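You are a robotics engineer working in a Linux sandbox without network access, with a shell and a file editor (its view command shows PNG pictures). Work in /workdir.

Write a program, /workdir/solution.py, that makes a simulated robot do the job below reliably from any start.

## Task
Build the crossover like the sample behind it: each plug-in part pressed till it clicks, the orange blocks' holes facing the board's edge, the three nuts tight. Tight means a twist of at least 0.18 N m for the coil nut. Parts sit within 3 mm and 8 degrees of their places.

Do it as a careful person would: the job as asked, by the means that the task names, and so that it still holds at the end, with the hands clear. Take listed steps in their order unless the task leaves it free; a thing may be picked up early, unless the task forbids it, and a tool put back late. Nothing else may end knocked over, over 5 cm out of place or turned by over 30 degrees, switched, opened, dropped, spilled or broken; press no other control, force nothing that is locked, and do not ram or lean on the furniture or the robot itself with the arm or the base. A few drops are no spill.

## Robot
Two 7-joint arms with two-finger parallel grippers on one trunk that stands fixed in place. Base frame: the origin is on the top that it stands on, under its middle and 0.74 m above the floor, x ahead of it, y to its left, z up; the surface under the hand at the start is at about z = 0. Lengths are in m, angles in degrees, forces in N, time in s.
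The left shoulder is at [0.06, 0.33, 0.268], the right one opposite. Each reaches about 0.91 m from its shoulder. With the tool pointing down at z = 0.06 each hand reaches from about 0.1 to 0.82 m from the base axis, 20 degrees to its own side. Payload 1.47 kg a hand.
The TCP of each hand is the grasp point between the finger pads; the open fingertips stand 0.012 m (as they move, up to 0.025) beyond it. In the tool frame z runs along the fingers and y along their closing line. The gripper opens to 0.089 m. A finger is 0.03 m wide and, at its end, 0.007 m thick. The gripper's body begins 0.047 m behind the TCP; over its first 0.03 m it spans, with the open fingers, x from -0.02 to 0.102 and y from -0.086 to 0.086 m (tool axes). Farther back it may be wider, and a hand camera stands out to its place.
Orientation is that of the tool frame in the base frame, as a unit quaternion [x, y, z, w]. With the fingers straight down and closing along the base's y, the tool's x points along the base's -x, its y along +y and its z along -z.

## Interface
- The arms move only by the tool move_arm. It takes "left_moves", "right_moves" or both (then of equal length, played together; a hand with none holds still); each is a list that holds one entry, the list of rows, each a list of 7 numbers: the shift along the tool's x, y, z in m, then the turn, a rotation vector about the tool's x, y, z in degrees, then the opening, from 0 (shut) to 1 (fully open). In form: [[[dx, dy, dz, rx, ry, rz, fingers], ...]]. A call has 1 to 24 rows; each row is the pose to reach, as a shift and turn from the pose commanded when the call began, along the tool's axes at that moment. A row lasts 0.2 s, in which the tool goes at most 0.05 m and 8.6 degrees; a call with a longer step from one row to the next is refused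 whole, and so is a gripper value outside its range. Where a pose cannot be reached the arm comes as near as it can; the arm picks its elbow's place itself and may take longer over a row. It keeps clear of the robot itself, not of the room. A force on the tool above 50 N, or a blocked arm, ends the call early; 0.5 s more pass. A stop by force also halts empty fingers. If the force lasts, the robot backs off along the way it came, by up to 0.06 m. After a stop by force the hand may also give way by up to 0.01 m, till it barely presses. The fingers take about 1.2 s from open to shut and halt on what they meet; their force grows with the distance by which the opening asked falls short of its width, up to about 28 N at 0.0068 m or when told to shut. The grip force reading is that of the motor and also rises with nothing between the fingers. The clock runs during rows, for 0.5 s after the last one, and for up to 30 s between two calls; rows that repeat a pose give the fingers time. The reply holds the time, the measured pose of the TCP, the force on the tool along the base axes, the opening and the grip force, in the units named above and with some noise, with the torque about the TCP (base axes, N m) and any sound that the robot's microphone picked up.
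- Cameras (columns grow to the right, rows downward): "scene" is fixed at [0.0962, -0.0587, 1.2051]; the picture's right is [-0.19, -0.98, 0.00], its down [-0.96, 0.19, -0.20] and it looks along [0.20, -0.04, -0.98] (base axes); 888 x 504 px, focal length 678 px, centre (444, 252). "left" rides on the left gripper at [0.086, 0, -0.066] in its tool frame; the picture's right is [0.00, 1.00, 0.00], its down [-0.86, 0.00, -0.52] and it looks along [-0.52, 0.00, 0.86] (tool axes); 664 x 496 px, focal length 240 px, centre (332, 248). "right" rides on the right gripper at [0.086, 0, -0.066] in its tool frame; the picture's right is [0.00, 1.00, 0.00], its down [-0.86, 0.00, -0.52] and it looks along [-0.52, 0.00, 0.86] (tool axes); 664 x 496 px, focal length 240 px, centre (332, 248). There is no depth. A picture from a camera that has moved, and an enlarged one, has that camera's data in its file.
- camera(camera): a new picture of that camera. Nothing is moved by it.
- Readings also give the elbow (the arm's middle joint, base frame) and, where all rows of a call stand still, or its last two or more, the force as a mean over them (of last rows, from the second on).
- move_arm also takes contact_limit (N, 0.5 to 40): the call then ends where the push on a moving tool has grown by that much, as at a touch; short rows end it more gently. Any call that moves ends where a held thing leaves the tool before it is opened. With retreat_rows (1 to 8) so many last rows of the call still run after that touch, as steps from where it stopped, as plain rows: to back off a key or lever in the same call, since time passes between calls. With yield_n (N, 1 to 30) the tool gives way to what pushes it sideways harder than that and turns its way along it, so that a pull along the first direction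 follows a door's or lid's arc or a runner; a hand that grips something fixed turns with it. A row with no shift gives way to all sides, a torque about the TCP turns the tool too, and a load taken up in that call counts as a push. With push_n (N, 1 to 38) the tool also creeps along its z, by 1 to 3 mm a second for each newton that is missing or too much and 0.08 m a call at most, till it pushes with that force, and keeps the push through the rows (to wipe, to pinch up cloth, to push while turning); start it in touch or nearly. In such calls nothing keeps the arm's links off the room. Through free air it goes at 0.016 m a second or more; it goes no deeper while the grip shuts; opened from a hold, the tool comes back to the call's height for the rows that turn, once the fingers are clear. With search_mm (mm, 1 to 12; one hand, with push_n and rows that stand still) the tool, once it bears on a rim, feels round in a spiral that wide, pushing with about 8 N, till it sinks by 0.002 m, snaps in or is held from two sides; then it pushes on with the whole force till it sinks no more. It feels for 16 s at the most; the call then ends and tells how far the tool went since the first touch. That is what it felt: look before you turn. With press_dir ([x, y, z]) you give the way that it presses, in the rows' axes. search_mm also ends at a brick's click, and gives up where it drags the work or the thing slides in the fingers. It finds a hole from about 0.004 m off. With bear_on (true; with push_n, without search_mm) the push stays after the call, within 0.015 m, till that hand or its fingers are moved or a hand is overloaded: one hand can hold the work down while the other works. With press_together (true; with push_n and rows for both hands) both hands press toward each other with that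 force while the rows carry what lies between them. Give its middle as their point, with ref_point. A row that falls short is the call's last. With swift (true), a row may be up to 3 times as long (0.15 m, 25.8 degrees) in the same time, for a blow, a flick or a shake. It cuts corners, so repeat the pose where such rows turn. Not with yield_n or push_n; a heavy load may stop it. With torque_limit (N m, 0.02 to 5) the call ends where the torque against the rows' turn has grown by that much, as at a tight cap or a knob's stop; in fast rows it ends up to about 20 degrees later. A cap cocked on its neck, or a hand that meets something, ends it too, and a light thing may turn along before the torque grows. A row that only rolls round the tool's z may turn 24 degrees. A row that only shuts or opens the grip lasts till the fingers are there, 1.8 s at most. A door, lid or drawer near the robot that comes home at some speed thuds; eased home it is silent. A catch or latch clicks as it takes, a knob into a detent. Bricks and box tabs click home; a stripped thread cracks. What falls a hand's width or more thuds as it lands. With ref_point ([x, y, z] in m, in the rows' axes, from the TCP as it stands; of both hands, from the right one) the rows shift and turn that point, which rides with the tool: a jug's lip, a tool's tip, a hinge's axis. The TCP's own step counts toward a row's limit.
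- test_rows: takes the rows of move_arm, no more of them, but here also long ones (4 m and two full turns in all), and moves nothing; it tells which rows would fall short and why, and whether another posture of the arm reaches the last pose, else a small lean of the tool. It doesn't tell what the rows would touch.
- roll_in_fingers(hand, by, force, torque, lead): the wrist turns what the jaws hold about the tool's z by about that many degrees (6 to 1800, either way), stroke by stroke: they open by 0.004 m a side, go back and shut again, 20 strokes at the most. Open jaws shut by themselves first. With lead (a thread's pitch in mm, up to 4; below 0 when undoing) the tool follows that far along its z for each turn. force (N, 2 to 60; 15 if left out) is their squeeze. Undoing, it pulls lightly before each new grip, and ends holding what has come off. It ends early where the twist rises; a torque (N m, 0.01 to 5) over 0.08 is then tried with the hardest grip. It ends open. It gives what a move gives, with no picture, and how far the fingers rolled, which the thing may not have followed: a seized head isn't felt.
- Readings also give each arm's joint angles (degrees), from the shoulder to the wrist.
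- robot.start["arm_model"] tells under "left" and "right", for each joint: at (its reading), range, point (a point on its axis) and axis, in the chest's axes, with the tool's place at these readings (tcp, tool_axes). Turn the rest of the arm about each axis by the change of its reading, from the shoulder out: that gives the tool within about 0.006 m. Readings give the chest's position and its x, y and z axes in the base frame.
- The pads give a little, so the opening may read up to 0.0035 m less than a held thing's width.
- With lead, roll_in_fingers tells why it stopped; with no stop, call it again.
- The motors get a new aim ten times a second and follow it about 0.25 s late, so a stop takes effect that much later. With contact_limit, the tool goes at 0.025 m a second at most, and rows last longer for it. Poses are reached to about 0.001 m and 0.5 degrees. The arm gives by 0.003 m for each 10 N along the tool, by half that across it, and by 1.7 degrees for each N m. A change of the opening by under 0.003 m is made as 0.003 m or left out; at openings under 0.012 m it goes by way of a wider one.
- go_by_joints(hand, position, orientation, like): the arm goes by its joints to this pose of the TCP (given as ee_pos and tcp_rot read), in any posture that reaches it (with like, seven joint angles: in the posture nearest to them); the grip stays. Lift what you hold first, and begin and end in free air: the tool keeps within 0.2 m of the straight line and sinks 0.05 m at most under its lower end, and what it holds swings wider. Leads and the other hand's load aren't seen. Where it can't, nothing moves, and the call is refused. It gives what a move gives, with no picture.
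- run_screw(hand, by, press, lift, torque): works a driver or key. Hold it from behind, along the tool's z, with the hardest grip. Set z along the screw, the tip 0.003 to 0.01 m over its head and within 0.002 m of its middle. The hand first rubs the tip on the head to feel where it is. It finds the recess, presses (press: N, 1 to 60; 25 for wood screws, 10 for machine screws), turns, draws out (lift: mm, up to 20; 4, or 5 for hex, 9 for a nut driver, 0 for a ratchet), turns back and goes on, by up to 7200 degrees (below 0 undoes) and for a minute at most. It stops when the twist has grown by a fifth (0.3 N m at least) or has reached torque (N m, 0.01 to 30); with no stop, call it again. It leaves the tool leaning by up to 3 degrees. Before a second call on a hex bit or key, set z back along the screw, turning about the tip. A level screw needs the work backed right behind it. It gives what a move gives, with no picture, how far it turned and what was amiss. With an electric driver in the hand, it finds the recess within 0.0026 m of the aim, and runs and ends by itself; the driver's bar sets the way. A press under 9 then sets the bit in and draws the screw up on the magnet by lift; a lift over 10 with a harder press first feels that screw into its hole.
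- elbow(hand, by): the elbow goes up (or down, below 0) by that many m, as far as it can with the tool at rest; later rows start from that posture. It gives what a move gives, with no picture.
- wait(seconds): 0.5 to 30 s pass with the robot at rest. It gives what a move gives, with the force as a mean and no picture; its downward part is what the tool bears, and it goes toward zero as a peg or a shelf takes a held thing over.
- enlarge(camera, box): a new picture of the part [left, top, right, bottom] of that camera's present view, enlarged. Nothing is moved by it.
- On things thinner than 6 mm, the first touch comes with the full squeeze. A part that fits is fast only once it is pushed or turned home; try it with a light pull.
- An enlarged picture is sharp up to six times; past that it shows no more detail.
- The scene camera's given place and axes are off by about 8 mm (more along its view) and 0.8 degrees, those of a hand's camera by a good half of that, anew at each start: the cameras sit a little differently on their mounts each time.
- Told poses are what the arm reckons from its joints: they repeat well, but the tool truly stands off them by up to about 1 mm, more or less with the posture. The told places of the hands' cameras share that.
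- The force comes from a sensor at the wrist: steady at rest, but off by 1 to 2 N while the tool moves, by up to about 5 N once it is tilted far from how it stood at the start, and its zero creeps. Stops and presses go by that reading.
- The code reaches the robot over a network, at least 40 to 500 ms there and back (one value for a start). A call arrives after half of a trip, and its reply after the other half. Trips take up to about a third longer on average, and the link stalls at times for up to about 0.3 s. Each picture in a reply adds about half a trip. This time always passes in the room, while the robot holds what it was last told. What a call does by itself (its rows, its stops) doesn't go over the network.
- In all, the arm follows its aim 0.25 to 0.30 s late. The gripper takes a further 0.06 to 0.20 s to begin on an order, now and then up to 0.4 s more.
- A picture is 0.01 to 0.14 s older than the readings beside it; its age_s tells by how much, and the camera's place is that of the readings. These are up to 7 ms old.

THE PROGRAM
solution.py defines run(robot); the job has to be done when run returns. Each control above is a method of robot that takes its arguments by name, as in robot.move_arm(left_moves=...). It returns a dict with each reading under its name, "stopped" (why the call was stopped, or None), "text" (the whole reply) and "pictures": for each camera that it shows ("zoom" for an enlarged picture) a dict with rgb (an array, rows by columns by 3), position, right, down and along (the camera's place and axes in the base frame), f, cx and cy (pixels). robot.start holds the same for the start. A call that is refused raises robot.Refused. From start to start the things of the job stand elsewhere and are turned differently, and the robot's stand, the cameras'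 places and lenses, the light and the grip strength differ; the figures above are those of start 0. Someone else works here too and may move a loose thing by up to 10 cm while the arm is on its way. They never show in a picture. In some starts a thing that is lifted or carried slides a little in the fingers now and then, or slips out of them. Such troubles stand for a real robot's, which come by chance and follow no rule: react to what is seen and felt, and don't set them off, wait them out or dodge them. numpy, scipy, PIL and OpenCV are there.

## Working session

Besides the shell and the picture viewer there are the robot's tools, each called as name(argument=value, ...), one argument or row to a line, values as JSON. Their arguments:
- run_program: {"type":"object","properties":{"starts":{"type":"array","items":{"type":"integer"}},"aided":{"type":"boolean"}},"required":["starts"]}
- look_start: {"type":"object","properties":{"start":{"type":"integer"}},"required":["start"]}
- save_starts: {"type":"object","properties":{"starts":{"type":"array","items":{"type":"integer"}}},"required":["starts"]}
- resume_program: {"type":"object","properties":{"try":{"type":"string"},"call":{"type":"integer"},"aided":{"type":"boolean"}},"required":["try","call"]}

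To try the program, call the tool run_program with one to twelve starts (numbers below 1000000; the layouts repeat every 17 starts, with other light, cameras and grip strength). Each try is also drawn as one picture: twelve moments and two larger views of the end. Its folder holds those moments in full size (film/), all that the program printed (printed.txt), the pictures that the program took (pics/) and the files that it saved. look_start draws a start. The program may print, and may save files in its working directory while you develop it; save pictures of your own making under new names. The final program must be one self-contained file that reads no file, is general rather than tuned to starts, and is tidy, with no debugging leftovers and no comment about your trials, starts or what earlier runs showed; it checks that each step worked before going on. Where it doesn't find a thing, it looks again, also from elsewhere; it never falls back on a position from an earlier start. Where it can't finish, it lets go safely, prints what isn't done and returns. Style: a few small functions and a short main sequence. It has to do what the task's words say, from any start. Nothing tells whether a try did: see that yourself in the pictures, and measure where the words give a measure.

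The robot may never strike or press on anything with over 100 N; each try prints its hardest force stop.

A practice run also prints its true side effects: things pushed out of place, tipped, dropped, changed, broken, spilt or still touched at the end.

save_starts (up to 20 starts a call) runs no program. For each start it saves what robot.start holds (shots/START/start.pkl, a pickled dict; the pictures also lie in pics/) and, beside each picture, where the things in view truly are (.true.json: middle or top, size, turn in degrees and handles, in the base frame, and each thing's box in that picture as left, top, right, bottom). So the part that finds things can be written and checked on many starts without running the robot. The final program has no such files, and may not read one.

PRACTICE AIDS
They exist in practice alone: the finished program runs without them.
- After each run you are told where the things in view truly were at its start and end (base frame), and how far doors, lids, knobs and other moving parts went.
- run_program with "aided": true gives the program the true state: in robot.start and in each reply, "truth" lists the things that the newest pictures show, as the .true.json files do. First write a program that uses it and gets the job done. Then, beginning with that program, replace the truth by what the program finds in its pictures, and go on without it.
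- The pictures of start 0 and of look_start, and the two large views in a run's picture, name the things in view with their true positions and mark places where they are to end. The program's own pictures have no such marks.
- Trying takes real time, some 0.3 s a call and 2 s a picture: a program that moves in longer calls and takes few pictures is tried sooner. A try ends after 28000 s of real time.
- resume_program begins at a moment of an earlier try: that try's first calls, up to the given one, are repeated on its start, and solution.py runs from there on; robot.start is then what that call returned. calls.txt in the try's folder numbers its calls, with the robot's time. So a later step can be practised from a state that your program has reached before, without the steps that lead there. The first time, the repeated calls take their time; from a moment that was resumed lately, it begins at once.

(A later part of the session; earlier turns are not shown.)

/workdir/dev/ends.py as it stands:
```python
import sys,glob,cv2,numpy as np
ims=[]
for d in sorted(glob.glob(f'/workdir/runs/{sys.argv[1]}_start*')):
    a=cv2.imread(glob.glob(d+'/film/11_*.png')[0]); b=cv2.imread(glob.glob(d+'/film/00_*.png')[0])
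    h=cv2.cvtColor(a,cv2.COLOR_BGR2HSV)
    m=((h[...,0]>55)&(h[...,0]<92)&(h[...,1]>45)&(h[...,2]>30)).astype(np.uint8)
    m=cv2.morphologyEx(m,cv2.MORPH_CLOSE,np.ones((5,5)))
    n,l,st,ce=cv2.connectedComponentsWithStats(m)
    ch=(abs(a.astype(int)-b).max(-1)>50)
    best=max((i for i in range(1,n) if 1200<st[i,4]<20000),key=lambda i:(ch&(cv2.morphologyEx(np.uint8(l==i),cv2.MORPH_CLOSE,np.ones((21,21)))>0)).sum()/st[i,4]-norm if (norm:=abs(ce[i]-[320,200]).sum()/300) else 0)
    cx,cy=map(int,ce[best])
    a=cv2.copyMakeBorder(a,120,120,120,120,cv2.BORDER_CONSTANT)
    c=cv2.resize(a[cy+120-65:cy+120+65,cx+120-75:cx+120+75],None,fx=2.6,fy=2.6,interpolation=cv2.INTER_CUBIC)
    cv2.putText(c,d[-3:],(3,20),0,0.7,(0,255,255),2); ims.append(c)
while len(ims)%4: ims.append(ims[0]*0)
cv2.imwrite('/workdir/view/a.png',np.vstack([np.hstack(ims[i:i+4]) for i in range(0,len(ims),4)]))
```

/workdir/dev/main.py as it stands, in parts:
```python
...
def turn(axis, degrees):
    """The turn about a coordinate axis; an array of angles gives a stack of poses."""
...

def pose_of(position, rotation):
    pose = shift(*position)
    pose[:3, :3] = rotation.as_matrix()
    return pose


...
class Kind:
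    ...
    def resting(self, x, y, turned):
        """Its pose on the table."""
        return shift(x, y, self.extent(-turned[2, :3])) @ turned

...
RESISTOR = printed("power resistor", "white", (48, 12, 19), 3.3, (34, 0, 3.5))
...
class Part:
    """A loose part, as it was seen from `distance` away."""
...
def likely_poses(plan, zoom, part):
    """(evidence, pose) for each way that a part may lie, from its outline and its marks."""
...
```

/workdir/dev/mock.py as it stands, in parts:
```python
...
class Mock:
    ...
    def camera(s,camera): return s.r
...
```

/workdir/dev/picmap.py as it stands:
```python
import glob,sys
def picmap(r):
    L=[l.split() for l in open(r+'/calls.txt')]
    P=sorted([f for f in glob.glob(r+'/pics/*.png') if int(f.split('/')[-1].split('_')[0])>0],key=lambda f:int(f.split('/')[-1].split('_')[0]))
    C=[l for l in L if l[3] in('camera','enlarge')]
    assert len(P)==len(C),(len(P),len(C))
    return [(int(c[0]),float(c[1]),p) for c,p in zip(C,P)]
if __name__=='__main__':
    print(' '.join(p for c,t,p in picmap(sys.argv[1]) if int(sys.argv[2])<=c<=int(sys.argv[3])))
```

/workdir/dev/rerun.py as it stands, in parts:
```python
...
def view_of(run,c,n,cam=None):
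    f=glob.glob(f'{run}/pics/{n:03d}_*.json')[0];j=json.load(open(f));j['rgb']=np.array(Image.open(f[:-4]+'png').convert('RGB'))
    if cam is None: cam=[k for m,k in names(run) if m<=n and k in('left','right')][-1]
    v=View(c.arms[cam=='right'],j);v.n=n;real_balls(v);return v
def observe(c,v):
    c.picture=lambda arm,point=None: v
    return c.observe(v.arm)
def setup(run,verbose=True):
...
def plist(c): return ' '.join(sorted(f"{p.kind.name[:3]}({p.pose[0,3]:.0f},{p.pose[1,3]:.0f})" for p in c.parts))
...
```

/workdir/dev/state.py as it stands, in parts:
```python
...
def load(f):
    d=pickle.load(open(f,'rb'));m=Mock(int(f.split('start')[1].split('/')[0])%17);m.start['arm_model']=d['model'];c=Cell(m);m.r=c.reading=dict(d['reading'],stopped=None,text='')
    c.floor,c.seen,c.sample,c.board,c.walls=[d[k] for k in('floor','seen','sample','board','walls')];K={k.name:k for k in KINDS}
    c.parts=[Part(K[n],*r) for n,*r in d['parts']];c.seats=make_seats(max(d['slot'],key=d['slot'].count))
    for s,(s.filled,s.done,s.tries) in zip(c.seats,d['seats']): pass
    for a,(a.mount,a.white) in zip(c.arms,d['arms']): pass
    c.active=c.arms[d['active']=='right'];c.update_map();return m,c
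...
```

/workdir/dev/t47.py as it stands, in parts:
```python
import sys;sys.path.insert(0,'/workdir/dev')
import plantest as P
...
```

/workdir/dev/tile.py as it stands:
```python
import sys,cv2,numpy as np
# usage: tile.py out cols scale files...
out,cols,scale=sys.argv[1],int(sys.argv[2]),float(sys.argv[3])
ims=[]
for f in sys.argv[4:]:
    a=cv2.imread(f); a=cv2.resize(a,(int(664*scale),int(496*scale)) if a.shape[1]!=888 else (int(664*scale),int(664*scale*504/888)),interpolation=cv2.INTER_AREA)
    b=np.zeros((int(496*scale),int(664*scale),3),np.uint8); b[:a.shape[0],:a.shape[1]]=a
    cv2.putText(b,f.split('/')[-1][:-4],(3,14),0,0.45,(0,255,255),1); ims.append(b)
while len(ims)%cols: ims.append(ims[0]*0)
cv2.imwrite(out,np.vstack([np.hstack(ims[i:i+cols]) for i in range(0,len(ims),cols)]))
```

run_program(
  starts=[537,538,539,540,541,542,543,544,545,546,547,548],
)

```text
start 537: the program ran to its end; ended at 2113 s after 1120 calls; force stops 0; side effects: none; picture: runs/056_start537/film.png
truly, at the start (base frame, m): crossover board middle [0.308, 0.036, 0.026], turned 97.0 degrees; large coil middle [0.189, 0.39, 0.016], turned -83.0 degrees; medium coil middle [0.09, 0.189, 0.014], turned 151.0 degrees; small coil middle [0.494, 0.458, 0.011], turned -163.0 degrees; coil nut middle [0.316, 0.281, 0.009], turned -7.0 degrees; coil nut middle [0.318, 0.356, 0.009], turned -122.0 degrees; coil nut middle [0.422, 0.302, 0.009], turned 41.0 degrees; round capacitor middle [0.574, -0.265, 0.013], turned -96.0 degrees; round capacitor middle [0.246, -0.237, 0.013], turned -85.0 degrees; film capacitor middle [0.129, -0.029, 0.009], turned 63.0 degrees; film capacitor middle [0.426, -0.357, 0.007], turned 23.0 degrees; power resistor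 middle [0.38, -0.285, 0.006], turned -33.0 degrees; power resistor middle [0.42, 0.361, 0.006], turned 5.0 degrees; terminal block middle [0.349, -0.159, 0.008], turned -58.0 degrees; terminal block middle [0.293, -0.341, 0.011], turned -32.0 degrees; level link middle [0.186, -0.436, 0.007], turned -26.0 degrees
truly, at the end (base frame, m): crossover board middle [0.308, 0.035, 0.026], turned 97.0 degrees; large coil middle [0.265, -0.072, 0.026], turned 25.0 degrees; medium coil middle [0.253, 0.021, 0.023], turned -87.0 degrees; small coil middle [0.244, 0.106, 0.021], turned 134.0 degrees; coil nut middle [0.266, -0.073, 0.05], turned -18.0 degrees; coil nut middle [0.243, 0.106, 0.04], turned -132.0 degrees; coil nut middle [0.254, 0.021, 0.045], turned -58.0 degrees; round capacitor middle [0.328, -0.033, 0.031], turned -176.0 degrees; round capacitor middle [0.335, -0.084, 0.031], turned 46.0 degrees; film capacitor middle [0.321, 0.025, 0.025], turned -82.0 degrees; film capacitor middle [0.314, 0.082, 0.022], turned -82.0 degrees; power resistor middle [0.283, 0.145, 0.019], turned 97.0 degrees; power resistor middle [0.321, 0.15, 0.019], turned -83.0 degrees; terminal block middle [0.386, -0.025, 0.021], turned 97.0 degrees; terminal block middle [0.392, -0.077, 0.021], turned 97.0 degrees; terminal block middle [0.379, 0.026, 0.021], turned 97.0 degrees
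Setback: the fingers did not get the yellow film capacitor
Setback: found no way to bring the round capacitor to its place
Setback: the level link does not click
Setback: the level link does not click
Setback: found no way to bring the round capacitor to its place
Setback: found no way to bring the round capacitor to its place

start 538: the program ran to its end; ended at 2736 s after 1248 calls; force stops 0; side effects: none; picture: runs/056_start538/film.png
truly, at the start (base frame, m): crossover board middle [0.26, -0.271, 0.026], turned -101.0 degrees; large coil middle [0.187, 0.077, 0.016], turned -79.0 degrees; medium coil middle [0.244, -0.028, 0.014], turned -161.0 degrees; small coil middle [0.514, -0.071, 0.011], turned -62.0 degrees; coil nut middle [0.414, -0.13, 0.009], turned -179.0 degrees; coil nut middle [0.477, -0.011, 0.009], turned -65.0 degrees; coil nut middle [0.557, 0.052, 0.009], turned -62.0 degrees; round capacitor middle [0.564, -0.631, 0.013], turned -33.0 degrees; round capacitor middle [0.397, -0.63, 0.013], turned 20.0 degrees; film capacitor middle [0.519, -0.516, 0.009], turned 145.0 degrees; film capacitor middle [0.384, -0.502, 0.007], turned -109.0 degrees; power resistor middle [0.494, -0.71, 0.006], turned 129.0 degrees; power resistor middle [0.118, -0.055, 0.006], turned -104.0 degrees; terminal block middle [0.343, -0.485, 0.011], turned -98.0 degrees; terminal block middle [0.418, -0.551, 0.011], turned -144.0 degrees; terminal block middle [0.145, -0.602, 0.008], turned 174.0 degrees
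truly, at the end (base frame, m): crossover board middle [0.259, -0.269, 0.026], turned -101.0 degrees; large coil middle [0.332, -0.179, 0.026], turned -134.0 degrees; medium coil middle [0.314, -0.272, 0.023], turned -137.0 degrees; small coil middle [0.299, -0.357, 0.021], turned -38.0 degrees; coil nut middle [0.332, -0.179, 0.05], turned -69.0 degrees; coil nut middle [0.315, -0.272, 0.045], turned -131.0 degrees; coil nut middle [0.299, -0.356, 0.04], turned 102.0 degrees; round capacitor middle [0.26, -0.198, 0.031], turned 38.0 degrees; round capacitor middle [0.27, -0.147, 0.031], turned -49.0 degrees; film capacitor middle [0.249, -0.255, 0.025], turned -101.0 degrees; film capacitor middle [0.239, -0.311, 0.022], turned -101.0 degrees; power resistor middle [0.211, -0.374, 0.019], turned -101.0 degrees; power resistor middle [0.248, -0.381, 0.019], turned -101.0 degrees; terminal block middle [0.213, -0.137, 0.021], turned -101.0 degrees; terminal block middle [0.203, -0.188, 0.021], turned -101.0 degrees; terminal block middle [0.194, -0.239, 0.021], turned -101.0 degrees
Setback: the level link does not click
Setback: the level link does not click
Setback: the level link does not click

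start 539: the program ran to its end; ended at 1916 s after 995 calls; force stops 0; side effects: none; picture: runs/056_start539/film.png
truly, at the start (base frame, m): crossover board middle [0.264, 0.021, 0.026], turned -86.0 degrees; large coil middle [0.188, 0.406, 0.016], turned -76.0 degrees; medium coil middle [0.615, 0.226, 0.014], turned -176.0 degrees; small coil middle [0.368, 0.272, 0.011], turned 74.0 degrees; coil nut middle [0.305, 0.298, 0.009], turned -125.0 degrees; coil nut middle [0.465, 0.226, 0.009], turned -75.0 degrees; coil nut middle [0.426, 0.39, 0.009], turned -34.0 degrees; round capacitor middle [0.193, -0.211, 0.013], turned 44.0 degrees; round capacitor middle [0.279, -0.449, 0.013], turned -53.0 degrees; film capacitor middle [0.416, -0.174, 0.009], turned -159.0 degrees; film capacitor middle [0.062, -0.248, 0.007], turned -31.0 degrees; power resistor middle [0.377, -0.339, 0.006], turned -139.0 degrees; power resistor middle [0.22, 0.221, 0.006], turned 149.0 degrees; terminal block middle [0.342, -0.169, 0.008], turned 119.0 degrees; terminal block middle [0.32, -0.222, 0.011], turned -120.0 degrees; terminal block middle [0.269, -0.337, 0.008], turned -50.0 degrees
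truly, at the end (base frame, m): crossover board middle [0.263, 0.021, 0.026], turned -86.0 degrees; large coil middle [0.311, 0.126, 0.026], turned -58.0 degrees; medium coil middle [0.318, 0.032, 0.023], turned 40.0 degrees; small coil middle [0.322, -0.054, 0.021], turned 50.0 degrees; coil nut middle [0.317, 0.032, 0.045], turned 179.0 degrees; coil nut middle [0.311, 0.126, 0.05], turned -126.0 degrees; coil nut middle [0.322, -0.054, 0.04], turned -103.0 degrees; round capacitor middle [0.243, 0.142, 0.031], turned 166.0 degrees; round capacitor middle [0.246, 0.09, 0.031], turned 31.0 degrees; film capacitor middle [0.25, 0.032, 0.025], turned -86.0 degrees; film capacitor middle [0.254, -0.025, 0.022], turned -86.0 degrees; power resistor middle [0.242, -0.093, 0.019], turned -86.0 degrees; power resistor middle [0.28, -0.09, 0.019], turned 94.0 degrees; terminal block middle [0.185, 0.138, 0.021], turned -86.0 degrees; terminal block middle [0.189, 0.086, 0.021], turned -86.0 degrees; terminal block middle [0.192, 0.034, 0.021], turned -86.0 degrees
Setback: found no way to bring the red film capacitor to its place
Setback: found no way to bring the red film capacitor to its place

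start 540: the program ran to its end; ended at 2099 s after 1127 calls; force stops 0; side effects: none; picture: runs/056_start540/film.png
truly, at the start (base frame, m): crossover board middle [0.266, -0.284, 0.026], turned -95.0 degrees; large coil middle [0.527, -0.016, 0.016], turned 13.0 degrees; medium coil middle [0.266, 0.031, 0.014], turned -38.0 degrees; small coil middle [0.195, -0.004, 0.011], turned 6.0 degrees; coil nut middle [0.433, -0.159, 0.009], turned -111.0 degrees; coil nut middle [0.555, -0.088, 0.009], turned 92.0 degrees; coil nut middle [0.412, 0.155, 0.009], turned 174.0 degrees; round capacitor middle [0.423, -0.264, 0.013], turned -130.0 degrees; round capacitor middle [0.093, -0.435, 0.013], turned -174.0 degrees; film capacitor middle [0.407, -0.548, 0.009], turned 23.0 degrees; film capacitor middle [0.337, -0.66, 0.007], turned 6.0 degrees; power resistor middle [0.068, -0.562, 0.006], turned -154.0 degrees; power resistor middle [0.105, -0.192, 0.006], turned 134.0 degrees; terminal block middle [0.146, -0.482, 0.011], turned -123.0 degrees; terminal block middle [0.338, -0.543, 0.011], turned -138.0 degrees; terminal block middle [0.211, -0.64, 0.011], turned -104.0 degrees
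truly, at the end (base frame, m): crossover board middle [0.263, -0.283, 0.026], turned -94.0 degrees; large coil middle [0.325, -0.185, 0.026], turned -9.0 degrees; medium coil middle [0.32, -0.279, 0.023], turned -53.0 degrees; small coil middle [0.313, -0.364, 0.021], turned -36.0 degrees; coil nut middle [0.325, -0.185, 0.05], turned -134.0 degrees; coil nut middle [0.319, -0.279, 0.045], turned 54.0 degrees; coil nut middle [0.313, -0.365, 0.04], turned 134.0 degrees; round capacitor middle [0.26, -0.16, 0.031], turned 11.0 degrees; round capacitor middle [0.256, -0.212, 0.031], turned -1.0 degrees; film capacitor middle [0.252, -0.27, 0.025], turned 86.0 degrees; film capacitor middle [0.248, -0.327, 0.022], turned -94.0 degrees; power resistor middle [0.228, -0.393, 0.019], turned -94.0 degrees; power resistor middle [0.266, -0.395, 0.019], turned -94.0 degrees; terminal block middle [0.198, -0.208, 0.021], turned -94.0 degrees; terminal block middle [0.202, -0.156, 0.021], turned -94.0 degrees; terminal block middle [0.195, -0.26, 0.021], turned -94.0 degrees
Setback: the yellow film capacitor slipped out
Setback: the level link does not click
Setback: the level link does not click

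start 541: the program ran to its end; ended at 2407 s after 1306 calls; force stops 0; side effects: none; picture: runs/056_start541/film.png
truly, at the start (base frame, m): crossover board middle [0.247, -0.051, 0.026], turned -89.0 degrees; large coil middle [0.395, 0.362, 0.016], turned -160.0 degrees; medium coil middle [0.157, 0.161, 0.014], turned 45.0 degrees; small coil middle [0.411, 0.053, 0.011], turned 54.0 degrees; coil nut middle [0.378, 0.134, 0.009], turned -158.0 degrees; coil nut middle [0.36, 0.215, 0.009], turned -70.0 degrees; coil nut middle [0.444, 0.167, 0.009], turned -83.0 degrees; round capacitor middle [0.403, -0.109, 0.013], turned -16.0 degrees; round capacitor middle [0.196, -0.34, 0.013], turned 102.0 degrees; film capacitor middle [0.302, -0.519, 0.009], turned -30.0 degrees; film capacitor middle [0.324, -0.434, 0.007], turned 32.0 degrees; power resistor middle [0.077, -0.259, 0.006], turned 7.0 degrees; power resistor middle [0.068, -0.08, 0.006], turned -140.0 degrees; terminal block middle [0.107, -0.143, 0.008], turned 148.0 degrees; terminal block middle [0.242, -0.343, 0.011], turned -94.0 degrees; terminal block middle [0.322, -0.297, 0.011], turned -33.0 degrees
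truly, at the end (base frame, m): crossover board middle [0.247, -0.05, 0.026], turned -89.0 degrees; large coil middle [0.302, 0.053, 0.026], turned 148.0 degrees; medium coil middle [0.302, -0.042, 0.023], turned 7.0 degrees; small coil middle [0.304, -0.128, 0.021], turned 37.0 degrees; coil nut middle [0.301, 0.052, 0.05], turned 172.0 degrees; coil nut middle [0.302, -0.042, 0.045], turned -113.0 degrees; coil nut middle [0.303, -0.128, 0.04], turned -104.0 degrees; round capacitor middle [0.234, 0.071, 0.031], turned -67.0 degrees; round capacitor middle [0.234, 0.02, 0.031], turned 154.0 degrees; film capacitor middle [0.235, -0.038, 0.025], turned 90.0 degrees; film capacitor middle [0.236, -0.095, 0.022], turned -90.0 degrees; power resistor middle [0.058, -0.272, 0.006], turned 18.0 degrees; power resistor middle [0.258, -0.162, 0.019], turned 91.0 degrees; terminal block middle [0.177, -0.033, 0.021], turned -89.0 degrees; terminal block middle [0.176, 0.019, 0.021], turned -90.0 degrees; terminal block middle [0.176, 0.071, 0.021], turned -89.0 degrees
Setback: the fingers did not get the terminal block
Setback: found no way to bring the power resistor to its place
Setback: found no way to bring the level link to its place
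Setback: found no power resistor where one seemed to be
Setback: found no way to bring the level link to its place
Setback: found no way to bring the power resistor to its place
Setback: the level link does not click
Setback: the level link does not click
Setback: found no power resistor
Setback: found no way to bring the power resistor to its place
Setback: found no way to bring the power resistor to its place
Setback: found no way to bring the power resistor to its place
Setback: found no way to bring the power resistor to its place
Setback: found no way to bring the power resistor to its place
Setback: found no way to bring the power resistor to its place
Setback: found no way to bring the power resistor to its place
Setback: found no way to bring the power resistor to its place
Setback: found no way to bring the power resistor to its place
Setback: found no way to bring the power resistor to its place
Not done: the power resistor

start 542: the program ran to its end; ended at 1886 s after 979 calls; force stops 0; side effects: none; picture: runs/056_start542/film.png
truly, at the start (base frame, m): crossover board middle [0.272, 0.083, 0.026], turned -98.0 degrees; large coil middle [0.296, 0.475, 0.016], turned -115.0 degrees; medium coil middle [0.564, 0.325, 0.014], turned -54.0 degrees; small coil middle [0.087, 0.226, 0.011], turned -112.0 degrees; coil nut middle [0.355, 0.304, 0.009], turned -98.0 degrees; coil nut middle [0.417, 0.373, 0.009], turned -32.0 degrees; coil nut middle [0.497, 0.385, 0.009], turned 73.0 degrees; round capacitor middle [0.403, -0.201, 0.013], turned 3.0 degrees; round capacitor middle [0.429, 0.064, 0.013], turned 110.0 degrees; film capacitor middle [0.319, -0.332, 0.009], turned 51.0 degrees; film capacitor middle [0.454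, -0.248, 0.007], turned -179.0 degrees; power resistor middle [0.506, -0.339, 0.006], turned -89.0 degrees; power resistor middle [0.547, 0.224, 0.006], turned 163.0 degrees; terminal block middle [0.327, -0.13, 0.011], turned -66.0 degrees; terminal block middle [0.449, -0.115, 0.008], turned -155.0 degrees; terminal block middle [0.136, -0.208, 0.008], turned -30.0 degrees
truly, at the end (base frame, m): crossover board middle [0.272, 0.083, 0.026], turned -98.0 degrees; large coil middle [0.341, 0.177, 0.026], turned -129.0 degrees; medium coil middle [0.327, 0.084, 0.023], turned -79.0 degrees; small coil middle [0.317, -0.001, 0.021], turned -27.0 degrees; coil nut middle [0.34, 0.177, 0.05], turned -131.0 degrees; coil nut middle [0.328, 0.084, 0.045], turned -143.0 degrees; coil nut middle [0.316, -0.002, 0.04], turned 10.0 degrees; round capacitor middle [0.269, 0.154, 0.031], turned -67.0 degrees; round capacitor middle [0.276, 0.206, 0.031], turned 82.0 degrees; film capacitor middle [0.262, 0.097, 0.025], turned -97.0 degrees; film capacitor middle [0.254, 0.04, 0.022], turned 83.0 degrees; power resistor middle [0.23, -0.024, 0.019], turned -97.0 degrees; power resistor middle [0.267, -0.029, 0.019], turned -98.0 degrees; terminal block middle [0.212, 0.162, 0.021], turned -97.0 degrees; terminal block middle [0.219, 0.213, 0.021], turned -97.0 degrees; terminal block middle [0.205, 0.11, 0.021], turned -97.0 degrees
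Setback: the round capacitor has moved
Setback: found no way to bring the small coil to its place
Setback: found no way to bring the small coil to its place

start 543: the program ran to its end; ended at 2250 s after 1066 calls; force stops 0; side effects: none; picture: runs/056_start543/film.png
truly, at the start (base frame, m): crossover board middle [0.223, -0.04, 0.026], turned 175.0 degrees; large coil middle [0.41, 0.118, 0.016], turned -172.0 degrees; medium coil middle [0.237, 0.297, 0.014], turned -154.0 degrees; small coil middle [0.367, 0.296, 0.011], turned 159.0 degrees; coil nut middle [0.472, 0.235, 0.009], turned -50.0 degrees; coil nut middle [0.366, 0.384, 0.009], turned -110.0 degrees; coil nut middle [0.481, 0.368, 0.009], turned 44.0 degrees; round capacitor middle [0.189, -0.227, 0.013], turned 77.0 degrees; round capacitor middle [0.35, -0.316, 0.013], turned 134.0 degrees; film capacitor middle [0.414, -0.31, 0.009], turned -54.0 degrees; film capacitor middle [0.434, -0.081, 0.007], turned 133.0 degrees; power resistor middle [0.317, -0.454, 0.006], turned 41.0 degrees; power resistor middle [0.307, 0.104, 0.006], turned -25.0 degrees; terminal block middle [0.251, -0.209, 0.008], turned -122.0 degrees; terminal block middle [0.302, -0.196, 0.011], turned -78.0 degrees; terminal block middle [0.362, -0.256, 0.011], turned -40.0 degrees
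truly, at the end (base frame, m): crossover board middle [0.222, -0.04, 0.026], turned 175.0 degrees; large coil middle [0.32, -0.103, 0.026], turned -172.0 degrees; medium coil middle [0.226, -0.095, 0.023], turned -145.0 degrees; small coil middle [0.14, -0.089, 0.021], turned 93.0 degrees; coil nut middle [0.32, -0.104, 0.05], turned -113.0 degrees; coil nut middle [0.226, -0.096, 0.045], turned 121.0 degrees; coil nut middle [0.14, -0.089, 0.04], turned -44.0 degrees; round capacitor middle [0.345, -0.039, 0.031], turned 68.0 degrees; round capacitor middle [0.293, -0.034, 0.031], turned -44.0 degrees; film capacitor middle [0.235, -0.029, 0.025], turned 176.0 degrees; film capacitor middle [0.179, -0.025, 0.022], turned -5.0 degrees; power resistor middle [0.113, -0.003, 0.019], turned 176.0 degrees; power resistor middle [0.11, -0.041, 0.019], turned -4.0 degrees; terminal block middle [0.246, 0.028, 0.021], turned 175.0 degrees; terminal block middle [0.298, 0.024, 0.021], turned 175.0 degrees; terminal block middle [0.35, 0.019, 0.021], turned 176.0 degrees
Setback: the fingers did not get the terminal block
Setback: the power resistor does not go into its place
Setback: the power resistor is no longer there

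start 544: the program ran to its end; ended at 2218 s after 1187 calls; force stops 0; side effects: none; picture: runs/056_start544/film.png
truly, at the start (base frame, m): crossover board middle [0.254, -0.121, 0.026], turned -89.0 degrees; large coil middle [0.107, -0.129, 0.016], turned -177.0 degrees; medium coil middle [0.178, 0.098, 0.014], turned 33.0 degrees; small coil middle [0.165, 0.265, 0.011], turned 178.0 degrees; coil nut middle [0.372, 0.061, 0.009], turned -75.0 degrees; coil nut middle [0.272, 0.158, 0.009], turned -109.0 degrees; coil nut middle [0.401, 0.271, 0.009], turned -167.0 degrees; round capacitor middle [0.053, -0.438, 0.013], turned -17.0 degrees; round capacitor middle [0.339, -0.521, 0.013], turned 37.0 degrees; film capacitor middle [0.371, -0.349, 0.009], turned 159.0 degrees; film capacitor middle [0.423, -0.497, 0.007], turned -168.0 degrees; power resistor middle [0.153, -0.379, 0.006], turned -31.0 degrees; power resistor middle [0.429, 0.182, 0.006], turned -16.0 degrees; terminal block middle [0.107, -0.243, 0.011], turned -88.0 degrees; terminal block middle [0.278, -0.323, 0.011], turned -101.0 degrees; terminal block middle [0.295, -0.366, 0.008], turned -167.0 degrees
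truly, at the end (base frame, m): crossover board middle [0.253, -0.122, 0.026], turned -89.0 degrees; large coil middle [0.307, -0.019, 0.026], turned 179.0 degrees; medium coil middle [0.309, -0.113, 0.023], turned -3.0 degrees; small coil middle [0.309, -0.198, 0.021], turned -100.0 degrees; coil nut middle [0.307, -0.019, 0.05], turned -140.0 degrees; coil nut middle [0.309, -0.199, 0.04], turned 179.0 degrees; coil nut middle [0.308, -0.113, 0.045], turned 177.0 degrees; round capacitor middle [0.24, 0.0, 0.031], turned 137.0 degrees; round capacitor middle [0.24, -0.052, 0.031], turned 120.0 degrees; film capacitor middle [0.241, -0.11, 0.025], turned -90.0 degrees; film capacitor middle [0.242, -0.167, 0.022], turned -89.0 degrees; power resistor middle [0.226, -0.234, 0.019], turned -89.0 degrees; power resistor middle [0.264, -0.233, 0.019], turned -89.0 degrees; terminal block middle [0.183, -0.104, 0.021], turned -89.0 degrees; terminal block middle [0.182, -0.052, 0.021], turned -89.0 degrees; terminal block middle [0.182, 0.0, 0.021], turned -89.0 degrees
Setback: found no way to bring the terminal block to its place
Setback: found no way to bring the terminal block to its place
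Setback: found no way to bring the round capacitor to its place
Setback: the level link does not click
Setback: the level link does not click
Setback: found no way to bring the terminal block to its place
Setback: found no way to bring the coil nut to its place

start 545: the program ran to its end; ended at 2035 s after 978 calls; force stops 0; side effects: none; picture: runs/056_start545/film.png
truly, at the start (base frame, m): crossover board middle [0.3, -0.1, 0.026], turned -90.0 degrees; large coil middle [0.136, 0.165, 0.016], turned -169.0 degrees; medium coil middle [0.461, -0.064, 0.014], turned -72.0 degrees; small coil middle [0.141, -0.031, 0.011], turned 171.0 degrees; coil nut middle [0.472, 0.046, 0.009], turned 90.0 degrees; coil nut middle [0.304, 0.097, 0.009], turned -6.0 degrees; coil nut middle [0.349, 0.107, 0.009], turned -78.0 degrees; round capacitor middle [0.298, -0.514, 0.013], turned -31.0 degrees; round capacitor middle [0.334, -0.299, 0.013], turned -10.0 degrees; film capacitor middle [0.218, -0.431, 0.009], turned 170.0 degrees; film capacitor middle [0.145, -0.105, 0.007], turned 14.0 degrees; power resistor middle [0.144, -0.449, 0.006], turned -141.0 degrees; power resistor middle [0.494, 0.148, 0.006], turned -172.0 degrees; terminal block middle [0.226, -0.306, 0.011], turned -102.0 degrees; terminal block middle [0.434, -0.338, 0.011], turned -103.0 degrees; terminal block middle [0.271, -0.452, 0.008], turned -76.0 degrees
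truly, at the end (base frame, m): crossover board middle [0.299, -0.1, 0.026], turned -90.0 degrees; large coil middle [0.353, 0.002, 0.026], turned -148.0 degrees; medium coil middle [0.354, -0.093, 0.023], turned 4.0 degrees; small coil middle [0.354, -0.179, 0.021], turned -153.0 degrees; coil nut middle [0.354, -0.178, 0.04], turned 172.0 degrees; coil nut middle [0.354, -0.092, 0.045], turned 151.0 degrees; coil nut middle [0.354, 0.002, 0.05], turned -89.0 degrees; round capacitor middle [0.287, -0.03, 0.031], turned 48.0 degrees; round capacitor middle [0.287, 0.022, 0.031], turned -44.0 degrees; film capacitor middle [0.287, -0.088, 0.025], turned 90.0 degrees; film capacitor middle [0.288, -0.146, 0.023], turned 90.0 degrees; power resistor middle [0.271, -0.213, 0.019], turned -90.0 degrees; power resistor middle [0.309, -0.212, 0.019], turned 90.0 degrees; terminal block middle [0.229, -0.031, 0.021], turned -90.0 degrees; terminal block middle [0.229, 0.021, 0.021], turned -90.0 degrees; terminal block middle [0.229, -0.083, 0.021], turned -90.0 degrees
Setback: the level link does not click

start 546: the program ran to its end; ended at 2113 s after 1065 calls; force stops 0; side effects: none; picture: runs/056_start546/film.png
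truly, at the start (base frame, m): crossover board middle [0.3, -0.2, 0.026], turned -90.0 degrees; large coil middle [0.324, 0.221, 0.016], turned 96.0 degrees; medium coil middle [0.285, 0.05, 0.014], turned 26.0 degrees; small coil middle [0.601, 0.125, 0.011], turned 54.0 degrees; coil nut middle [0.352, -0.002, 0.009], turned -114.0 degrees; coil nut middle [0.406, -0.001, 0.009], turned -15.0 degrees; coil nut middle [0.418, 0.072, 0.009], turned -176.0 degrees; round capacitor middle [0.104, -0.506, 0.013], turned -50.0 degrees; round capacitor middle [0.158, -0.168, 0.013], turned -137.0 degrees; film capacitor middle [0.492, -0.529, 0.009], turned 43.0 degrees; film capacitor middle [0.52, -0.421, 0.007], turned -166.0 degrees; power resistor middle [0.425, -0.456, 0.006], turned -132.0 degrees; power resistor middle [0.153, 0.043, 0.006], turned 146.0 degrees; terminal block middle [0.243, -0.47, 0.008], turned -144.0 degrees; terminal block middle [0.358, -0.409, 0.008], turned -28.0 degrees; terminal block middle [0.272, -0.55, 0.011], turned -42.0 degrees
truly, at the end (base frame, m): crossover board middle [0.298, -0.201, 0.026], turned -90.0 degrees; large coil middle [0.355, -0.099, 0.026], turned 74.0 degrees; medium coil middle [0.353, -0.194, 0.023], turned 158.0 degrees; small coil middle [0.353, -0.28, 0.021], turned 69.0 degrees; coil nut middle [0.354, -0.099, 0.05], turned -130.0 degrees; coil nut middle [0.353, -0.193, 0.045], turned -71.0 degrees; coil nut middle [0.353, -0.279, 0.04], turned 104.0 degrees; round capacitor middle [0.287, -0.079, 0.031], turned -36.0 degrees; round capacitor middle [0.287, -0.131, 0.031], turned 38.0 degrees; film capacitor middle [0.287, -0.189, 0.025], turned -90.0 degrees; film capacitor middle [0.286,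 -0.246, 0.022], turned 90.0 degrees; power resistor middle [0.308, -0.313, 0.019], turned 89.0 degrees; power resistor middle [0.27, -0.313, 0.019], turned -91.0 degrees; terminal block middle [0.229, -0.131, 0.021], turned -91.0 degrees; terminal block middle [0.229, -0.079, 0.021], turned -90.0 degrees; terminal block middle [0.229, -0.183, 0.021], turned -90.0 degrees
Setback: the round capacitor slipped out
Setback: the fingers did not get the terminal block
Setback: the terminal block slipped out
Setback: the medium coil slipped out

start 547: the program ran to its end; ended at 2164 s after 1230 calls; force stops 0; side effects: none; picture: runs/056_start547/film.png
truly, at the start (base frame, m): crossover board middle [0.266, 0.026, 0.026], turned -84.0 degrees; large coil middle [0.228, 0.37, 0.016], turned 76.0 degrees; medium coil middle [0.047, 0.2, 0.014], turned 34.0 degrees; small coil middle [0.548, 0.19, 0.011], turned 64.0 degrees; coil nut middle [0.444, 0.186, 0.009], turned -53.0 degrees; coil nut middle [0.488, 0.269, 0.009], turned -128.0 degrees; coil nut middle [0.36, 0.358, 0.009], turned -122.0 degrees; round capacitor middle [0.39, -0.265, 0.013], turned -104.0 degrees; round capacitor middle [0.098, -0.073, 0.013], turned -109.0 degrees; film capacitor middle [0.28, -0.265, 0.009], turned 125.0 degrees; film capacitor middle [0.432, -0.203, 0.007], turned 167.0 degrees; power resistor middle [0.23, -0.421, 0.006], turned 100.0 degrees; power resistor middle [0.353, 0.484, 0.006], turned -103.0 degrees; terminal block middle [0.143, -0.177, 0.011], turned -93.0 degrees; terminal block middle [0.452, -0.289, 0.011], turned -95.0 degrees; terminal block middle [0.34, -0.29, 0.011], turned -74.0 degrees
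truly, at the end (base frame, m): crossover board middle [0.266, 0.026, 0.026], turned -84.0 degrees; large coil middle [0.309, 0.134, 0.026], turned 167.0 degrees; medium coil middle [0.32, 0.04, 0.023], turned 41.0 degrees; small coil middle [0.329, -0.046, 0.021], turned 28.0 degrees; coil nut middle [0.309, 0.134, 0.05], turned -65.0 degrees; coil nut middle [0.319, 0.04, 0.045], turned 180.0 degrees; coil nut middle [0.329, -0.045, 0.04], turned 132.0 degrees; round capacitor middle [0.246, 0.095, 0.031], turned -123.0 degrees; round capacitor middle [0.241, 0.146, 0.031], turned -14.0 degrees; film capacitor middle [0.252, 0.037, 0.025], turned 96.0 degrees; film capacitor middle [0.258, -0.02, 0.022], turned -84.0 degrees; power resistor middle [0.25, -0.088, 0.019], turned 96.0 degrees; power resistor middle [0.287, -0.084, 0.019], turned -84.0 degrees; terminal block middle [0.183, 0.14, 0.021], turned -84.0 degrees; terminal block middle [0.194, 0.037, 0.021], turned -84.0 degrees; terminal block middle [0.189, 0.088, 0.021], turned -84.0 degrees
Setback: the round capacitor has moved
Setback: the level link does not click
Setback: the level link does not click
Setback: the level link does not click

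start 548: the program ran to its end; ended at 2043 s after 1039 calls; force stops 0; side effects: none; picture: runs/056_start548/film.png
truly, at the start (base frame, m): crossover board middle [0.273, -0.123, 0.026], turned -92.0 degrees; large coil middle [0.175, 0.216, 0.016], turned -42.0 degrees; medium coil middle [0.391, 0.361, 0.014], turned -5.0 degrees; small coil middle [0.222, 0.132, 0.011], turned 97.0 degrees; coil nut middle [0.35, 0.155, 0.009], turned -71.0 degrees; coil nut middle [0.417, 0.074, 0.009], turned -116.0 degrees; coil nut middle [0.373, 0.203, 0.009], turned 89.0 degrees; round capacitor middle [0.428, -0.078, 0.013], turned -44.0 degrees; round capacitor middle [0.409, -0.218, 0.013], turned -73.0 degrees; film capacitor middle [0.46, -0.149, 0.009], turned 84.0 degrees; film capacitor middle [0.32, -0.587, 0.007], turned -169.0 degrees; power resistor middle [0.142, -0.389, 0.006], turned -78.0 degrees; power resistor middle [0.428, 0.004, 0.006], turned -120.0 degrees; terminal block middle [0.208, -0.323, 0.011], turned -66.0 degrees; terminal block middle [0.295, -0.374, 0.008], turned -150.0 degrees; terminal block middle [0.191, -0.367, 0.008], turned 81.0 degrees
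truly, at the end (base frame, m): crossover board middle [0.272, -0.122, 0.026], turned -92.0 degrees; large coil middle [0.33, -0.022, 0.026], turned 83.0 degrees; medium coil middle [0.327, -0.115, 0.023], turned -45.0 degrees; small coil middle [0.324, -0.202, 0.021], turned 72.0 degrees; coil nut middle [0.327, -0.116, 0.045], turned -155.0 degrees; coil nut middle [0.33, -0.022, 0.05], turned 176.0 degrees; coil nut middle [0.324, -0.202, 0.04], turned -2.0 degrees; round capacitor middle [0.262, -0.052, 0.031], turned 115.0 degrees; round capacitor middle [0.264, 0.0, 0.031], turned 40.0 degrees; film capacitor middle [0.26, -0.11, 0.025], turned 88.0 degrees; film capacitor middle [0.258, -0.167, 0.022], turned 88.0 degrees; power resistor middle [0.24, -0.233, 0.019], turned 88.0 degrees; power resistor middle [0.278, -0.235, 0.019], turned 88.0 degrees; terminal block middle [0.206, 0.002, 0.021], turned -92.0 degrees; terminal block middle [0.203, -0.102, 0.021], turned -92.0 degrees; terminal block middle [0.204, -0.05, 0.021], turned -92.0 degrees
Setback: the terminal block slipped out
Setback: found no way to bring the power resistor to its place
Setback: found no power resistor where one seemed to be
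Setback: found no power resistor where one seemed to be
Setback: found no power resistor where one seemed to be
Setback: found no way to bring the power resistor to its place
```

```bash
cd /workdir; python dev/ends.py 056; cp view/a.png view/ends056.png; cat > dev/near.py <<'E'
"""near.py run x y [from to]: crops round a table point from every picture that shows it."""
import sys,json,cv2,numpy as np
sys.path.insert(0,'/workdir/dev')
from picmap import picmap
run,x,y=sys.argv[1],float(sys.argv[2]),float(sys.argv[3]);lo,hi=map(int,sys.argv[4:6]) if len(sys.argv)>5 else (0,99999)
far=float(sys.argv[6]) if len(sys.argv)>6 else 420
ims=[]
for c,t,p in picmap(run):
    if not lo<=c<=hi or 'zoom' in p: continue
    j=json.load(open(p[:-3]+'json'));R=np.array([j['right'],j['down'],j['along']]);e=np.array(j['position'])*1e3
    v=R@([x,y,6]-e)
    if v[2]<50 or np.linalg.norm(v)>far: continue
    u=v[:2]/v[2]*j['f']+[j['cx'],j['cy']]
    if not(20<u[0]<644 and 20<u[1]<390): continue
    S=1.0;G=np.array([[0,-S,x+80],[-S,0,y+80],[0,0,1.]])
    K=np.array([[j['f'],0,j['cx']],[0,j['f'],j['cy']],[0,0,1]]);H=K@np.c_[R[:,0],R[:,1],R@([0,0,6]-e)]@G
    a=cv2.warpPerspective(cv2.imread(p),H,(160,160),flags=cv2.INTER_CUBIC|cv2.WARP_INVERSE_MAP)
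    a=np.uint8(255*(a/255)**.7);cv2.drawMarker(a,(80,80),(0,0,255),cv2.MARKER_CROSS,8);cv2.putText(a,f'{c}',(2,12),0,0.45,(0,255,255),1);ims.append(a)
print(len(ims));ims=ims[:60]
while len(ims)%10: ims.append(ims[0]*0)
cv2.imwrite('/workdir/view/a.png',np.vstack([np.hstack(ims[i:i+10]) for i in range(0,len(ims),10)]))
E
python dev/near.py runs/056_start541 77 -259
```

```text
52
```

View /workdir/view/a.png

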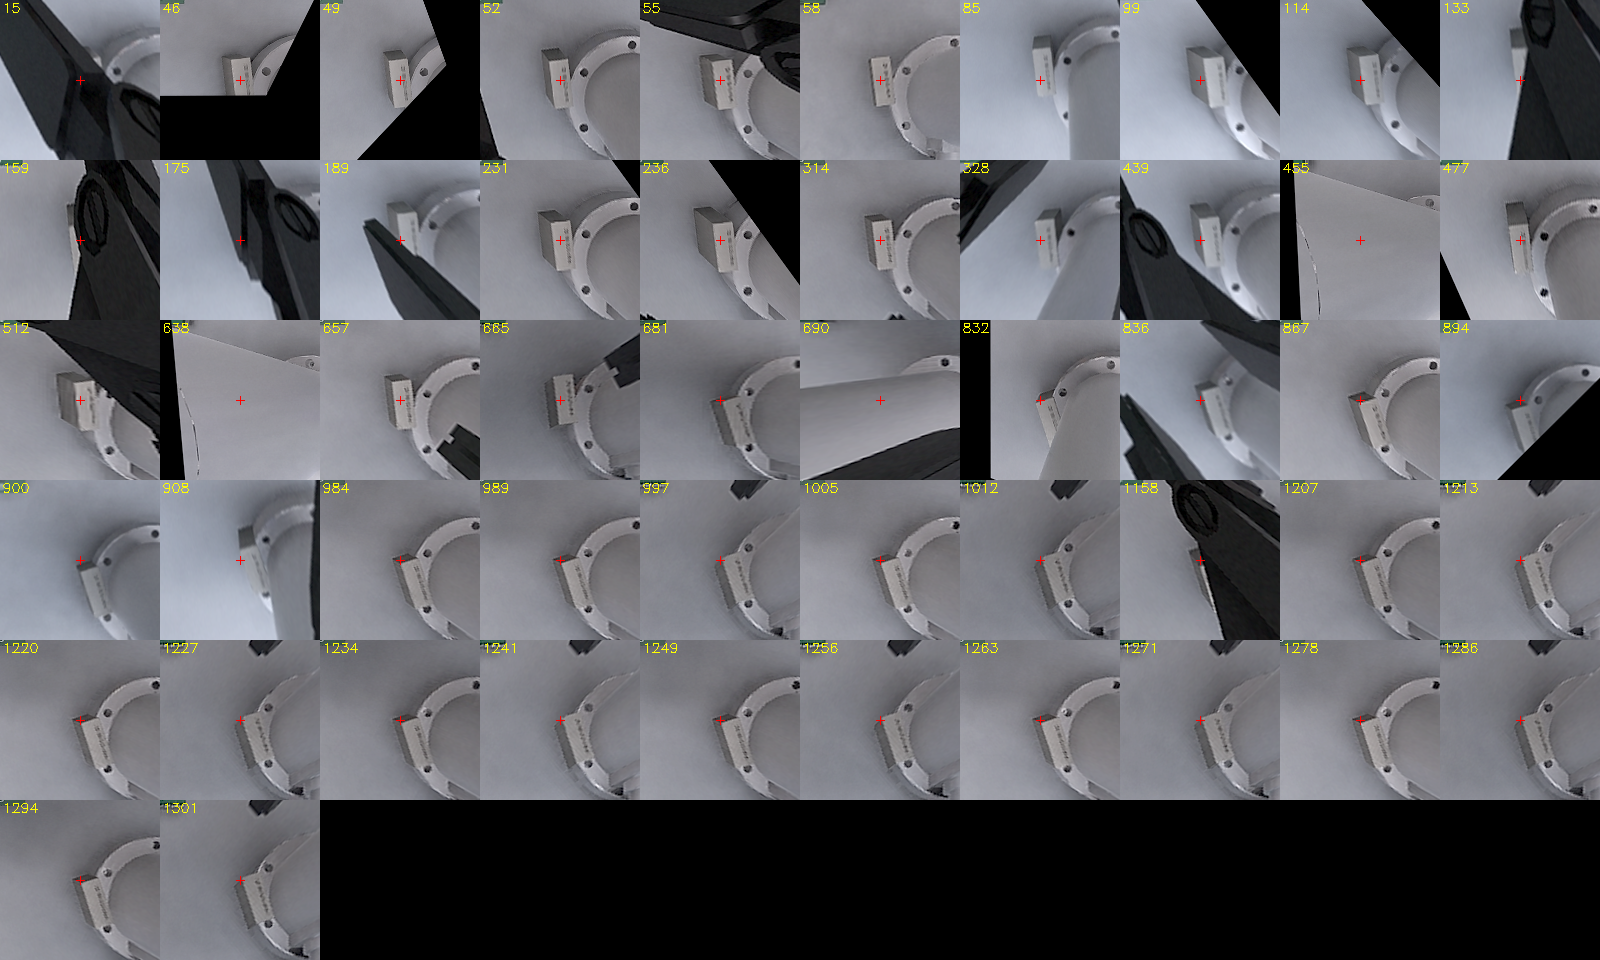

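```bash
cd /workdir/runs; python - <<'E'
L=[l.split() for l in open('056_start541/calls.txt')]
t0=0;out=[]
for l in L:
    t=float(l[1]); 
    if 645<int(l[0])<700: out.append(f"{l[0]}:{l[3][:4]}{t-t0:.1f}")
    t0=t
print(' '.join(out))
E
F=$(python ../dev/picmap.py 056_start541 650 690); python ../dev/tile.py ../view/a.png 3 0.75 $F; cd ..; for s in 0{33,36,37,45,52}_start*; do :; done; for d in runs/0{33,36,37,45,52}_start*; do n=${d##*start}; if [ $((n%17)) = 14 ]; then echo "## $d"; grep -E "DRAGGED|PULLED" $d/log.txt; fi; done
```

```text
646:move2.6 647:go_b1.9 648:move4.3 649:move1.9 650:move4.1 651:move1.3 652:go_b2.9 653:wait1.1 654:came0.2 655:go_b3.4 656:wait1.1 657:came0.2 658:wait1.6 659:enla0.2 660:go_b2.8 661:go_b1.1 662:go_b1.0 663:go_b1.2 664:wait1.1 665:came0.2 666:wait1.9 667:enla0.1 668:move3.6 669:go_b1.2 670:go_b1.1 671:go_b1.7 672:go_b1.5 673:move3.7 674:move4.0 675:move1.8 676:move2.1 677:move2.2 678:move1.3 679:go_b1.5 680:wait1.2 681:came0.2 682:go_b3.9 683:go_b1.4 684:go_b1.0 685:go_b1.0 686:go_b1.3 687:go_b1.0 688:go_b1.7 689:wait1.1 690:came0.1 691:wait1.8 692:enla0.2 693:move2.6 694:go_b1.5 695:go_b1.6 696:go_b1.3 697:go_b1.2 698:go_b1.3 699:go_b1.2
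## runs/033_start82
[676 1175s 966r]   DRAGGED [  76.5 -259.1    6. ] [array([  92.8, -230.9])]
[690 1206s 992r]   DRAGGED [  77.9 -421.7    6.5] [array([ 106.1, -437.9])]
[704 1240s 1021r]   DRAGGED [  91.1 -231.3    6. ] [array([  91.1, -198.8])]
## runs/033_start99
[655 975s 853r]   DRAGGED [  77.2 -258.8    6. ] [array([  85.6, -227.4])]
[670 1007s 877r]   DRAGGED [  77.1 -421.2    6.5] [array([ 105.2, -437.5])]
[774 1177s 1035r]   DRAGGED [  78.9 -248.7    6. ] [array([  95.1, -220.5])]
[861 1321s 1166r]   DRAGGED [  92.5 -226.9    6. ] [array([ 100.9, -195.5])]
## runs/045_start320
[680 1210s 1117r]   DRAGGED True [  75.9 -260.2    6. ]
[695 1246s 1150r]   DRAGGED True [  78.2 -422.1    6.5]
[717 1292s 1195r]   PULLED True [  82.9 -227.2    6. ]
## runs/052_start524
[818 1196s 1162r]   DRAGGED True [  76.8 -260.5    6. ]
[833 1227s 1190r]   DRAGGED True [  78.1 -422.     6.5]
[929 1387s 1353r]   PULLED True [  78.8 -245.6    6. ]
```

View /workdir/view/a.png

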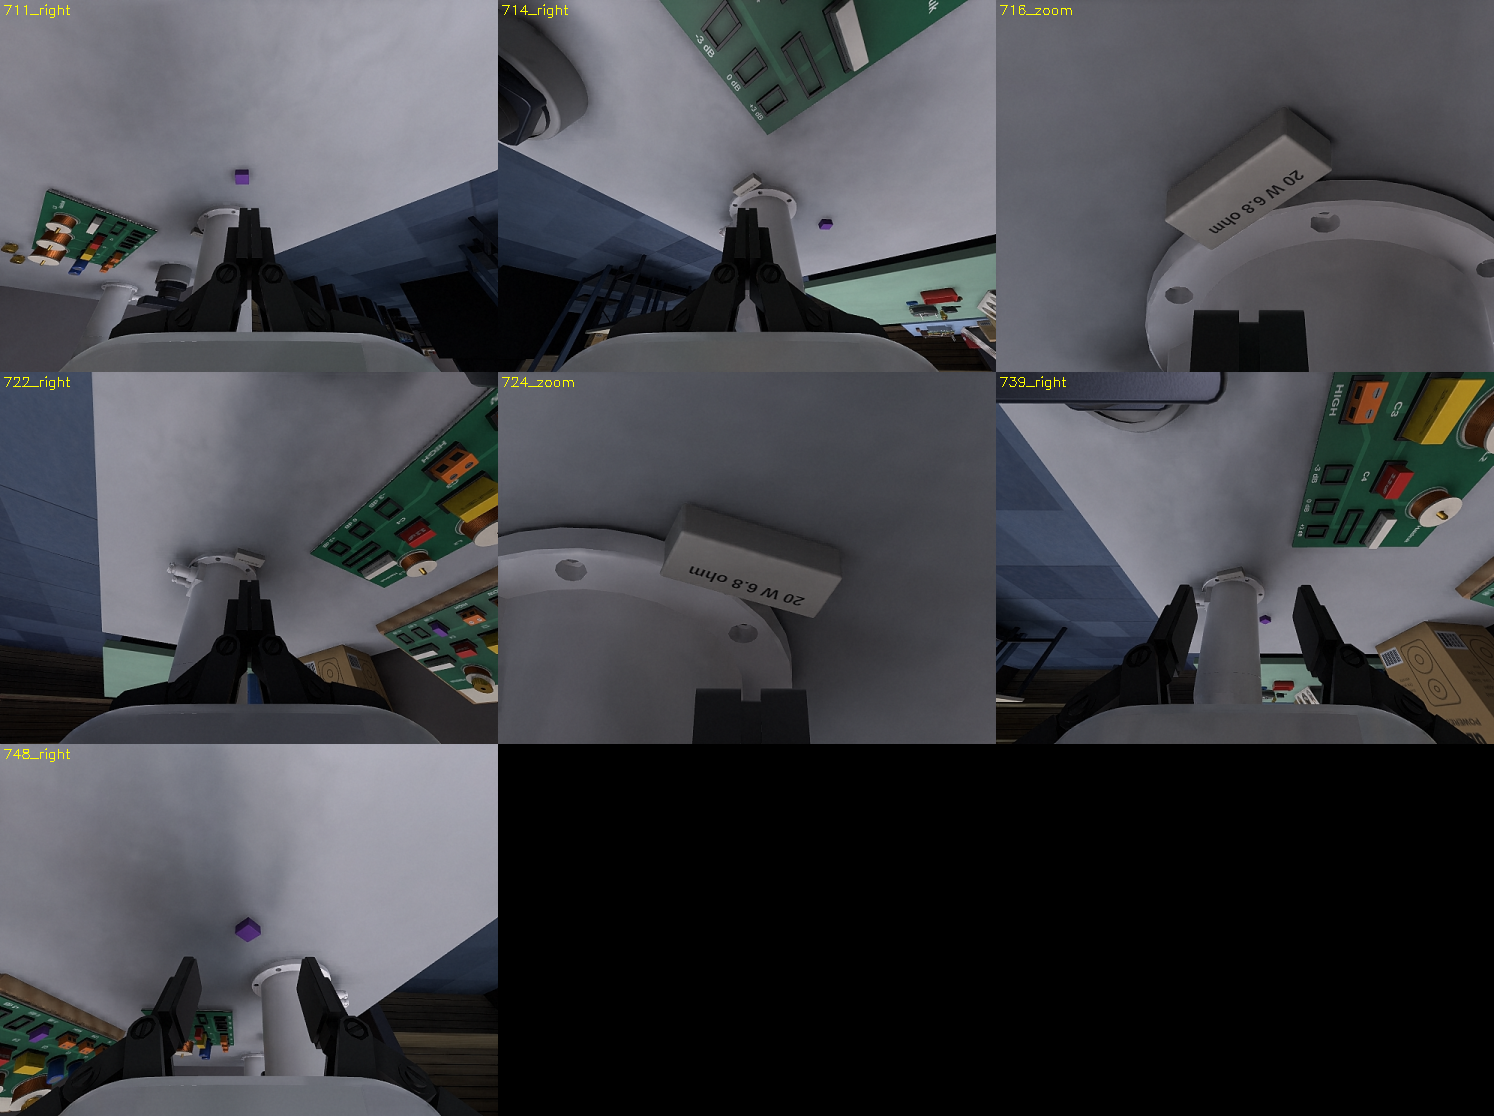

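```bash
cd /workdir; cat > solution.py <<'E'
def run(robot):
    s = robot.start
    print({k: s[k] for k in s if k.startswith('right_') and ('pos' in k or 'rot' in k or 'width' in k or 'angles' in k)}, s['stopped'])
    r = robot.camera(camera='right')
    for t in r.get('truth') or []:
        if 'resistor' in t['name']: print(t['centre'], t['yaw'], t['tilt'])
E
cat > dev/t48.py <<'E'
import sys;sys.path.insert(0,'/workdir/dev')
from rerun import *
np.set_printoptions(precision=1,suppress=True,linewidth=200)
run='/workdir/runs/056_start541'
c=setup(run)
for n in (714,722):
    v=view_of(run,c,n,'right');z=view_of(run,c,n+2,'right');p=observe(c,v)
    print(n,plist(c))
    part=Part(RESISTOR,RESISTOR.resting(77,-259,turn('z',7)@turn('x',90)))
    for e,pose in sorted(likely_poses(p,z,part),key=lambda x:-x[0]): print('  ',round(e,1),pose[:3,3],pose[:3,0],pose[:3,2])
E
python dev/t48.py
```

```text
calibrated left 22 [-7.4  4.7 -1.7  0.1 -0.5 -0.1] [115.3 121.1 136. ]
calibrated right 69 [-0.1  0.5 -2.6  0.   0.1  0. ] [108.9 109.1 117.4]
714 coi(359,211) coi(372,129) coi(443,165) lar(395,365) lev(77,-421) med(159,158) pow(75,-262) pow(795,495) red(324,-433) rou(404,-109) sma(408,52) ter(322,-295) yel(301,-519)
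   10.7 [  76.1 -259.9    6. ] [1.  0.1 0. ] [ 0.1 -1.   0. ]
   8.7 [  76.1 -259.9    6. ] [1.  0.1 0. ] [-0.1  1.  -0. ]
722 coi(359,211) coi(372,129) coi(443,165) lar(395,365) lev(77,-421) med(159,158) pow(75,-262) pow(795,495) red(324,-433) rou(404,-109) sma(408,52) ter(322,-295) yel(301,-519)
```

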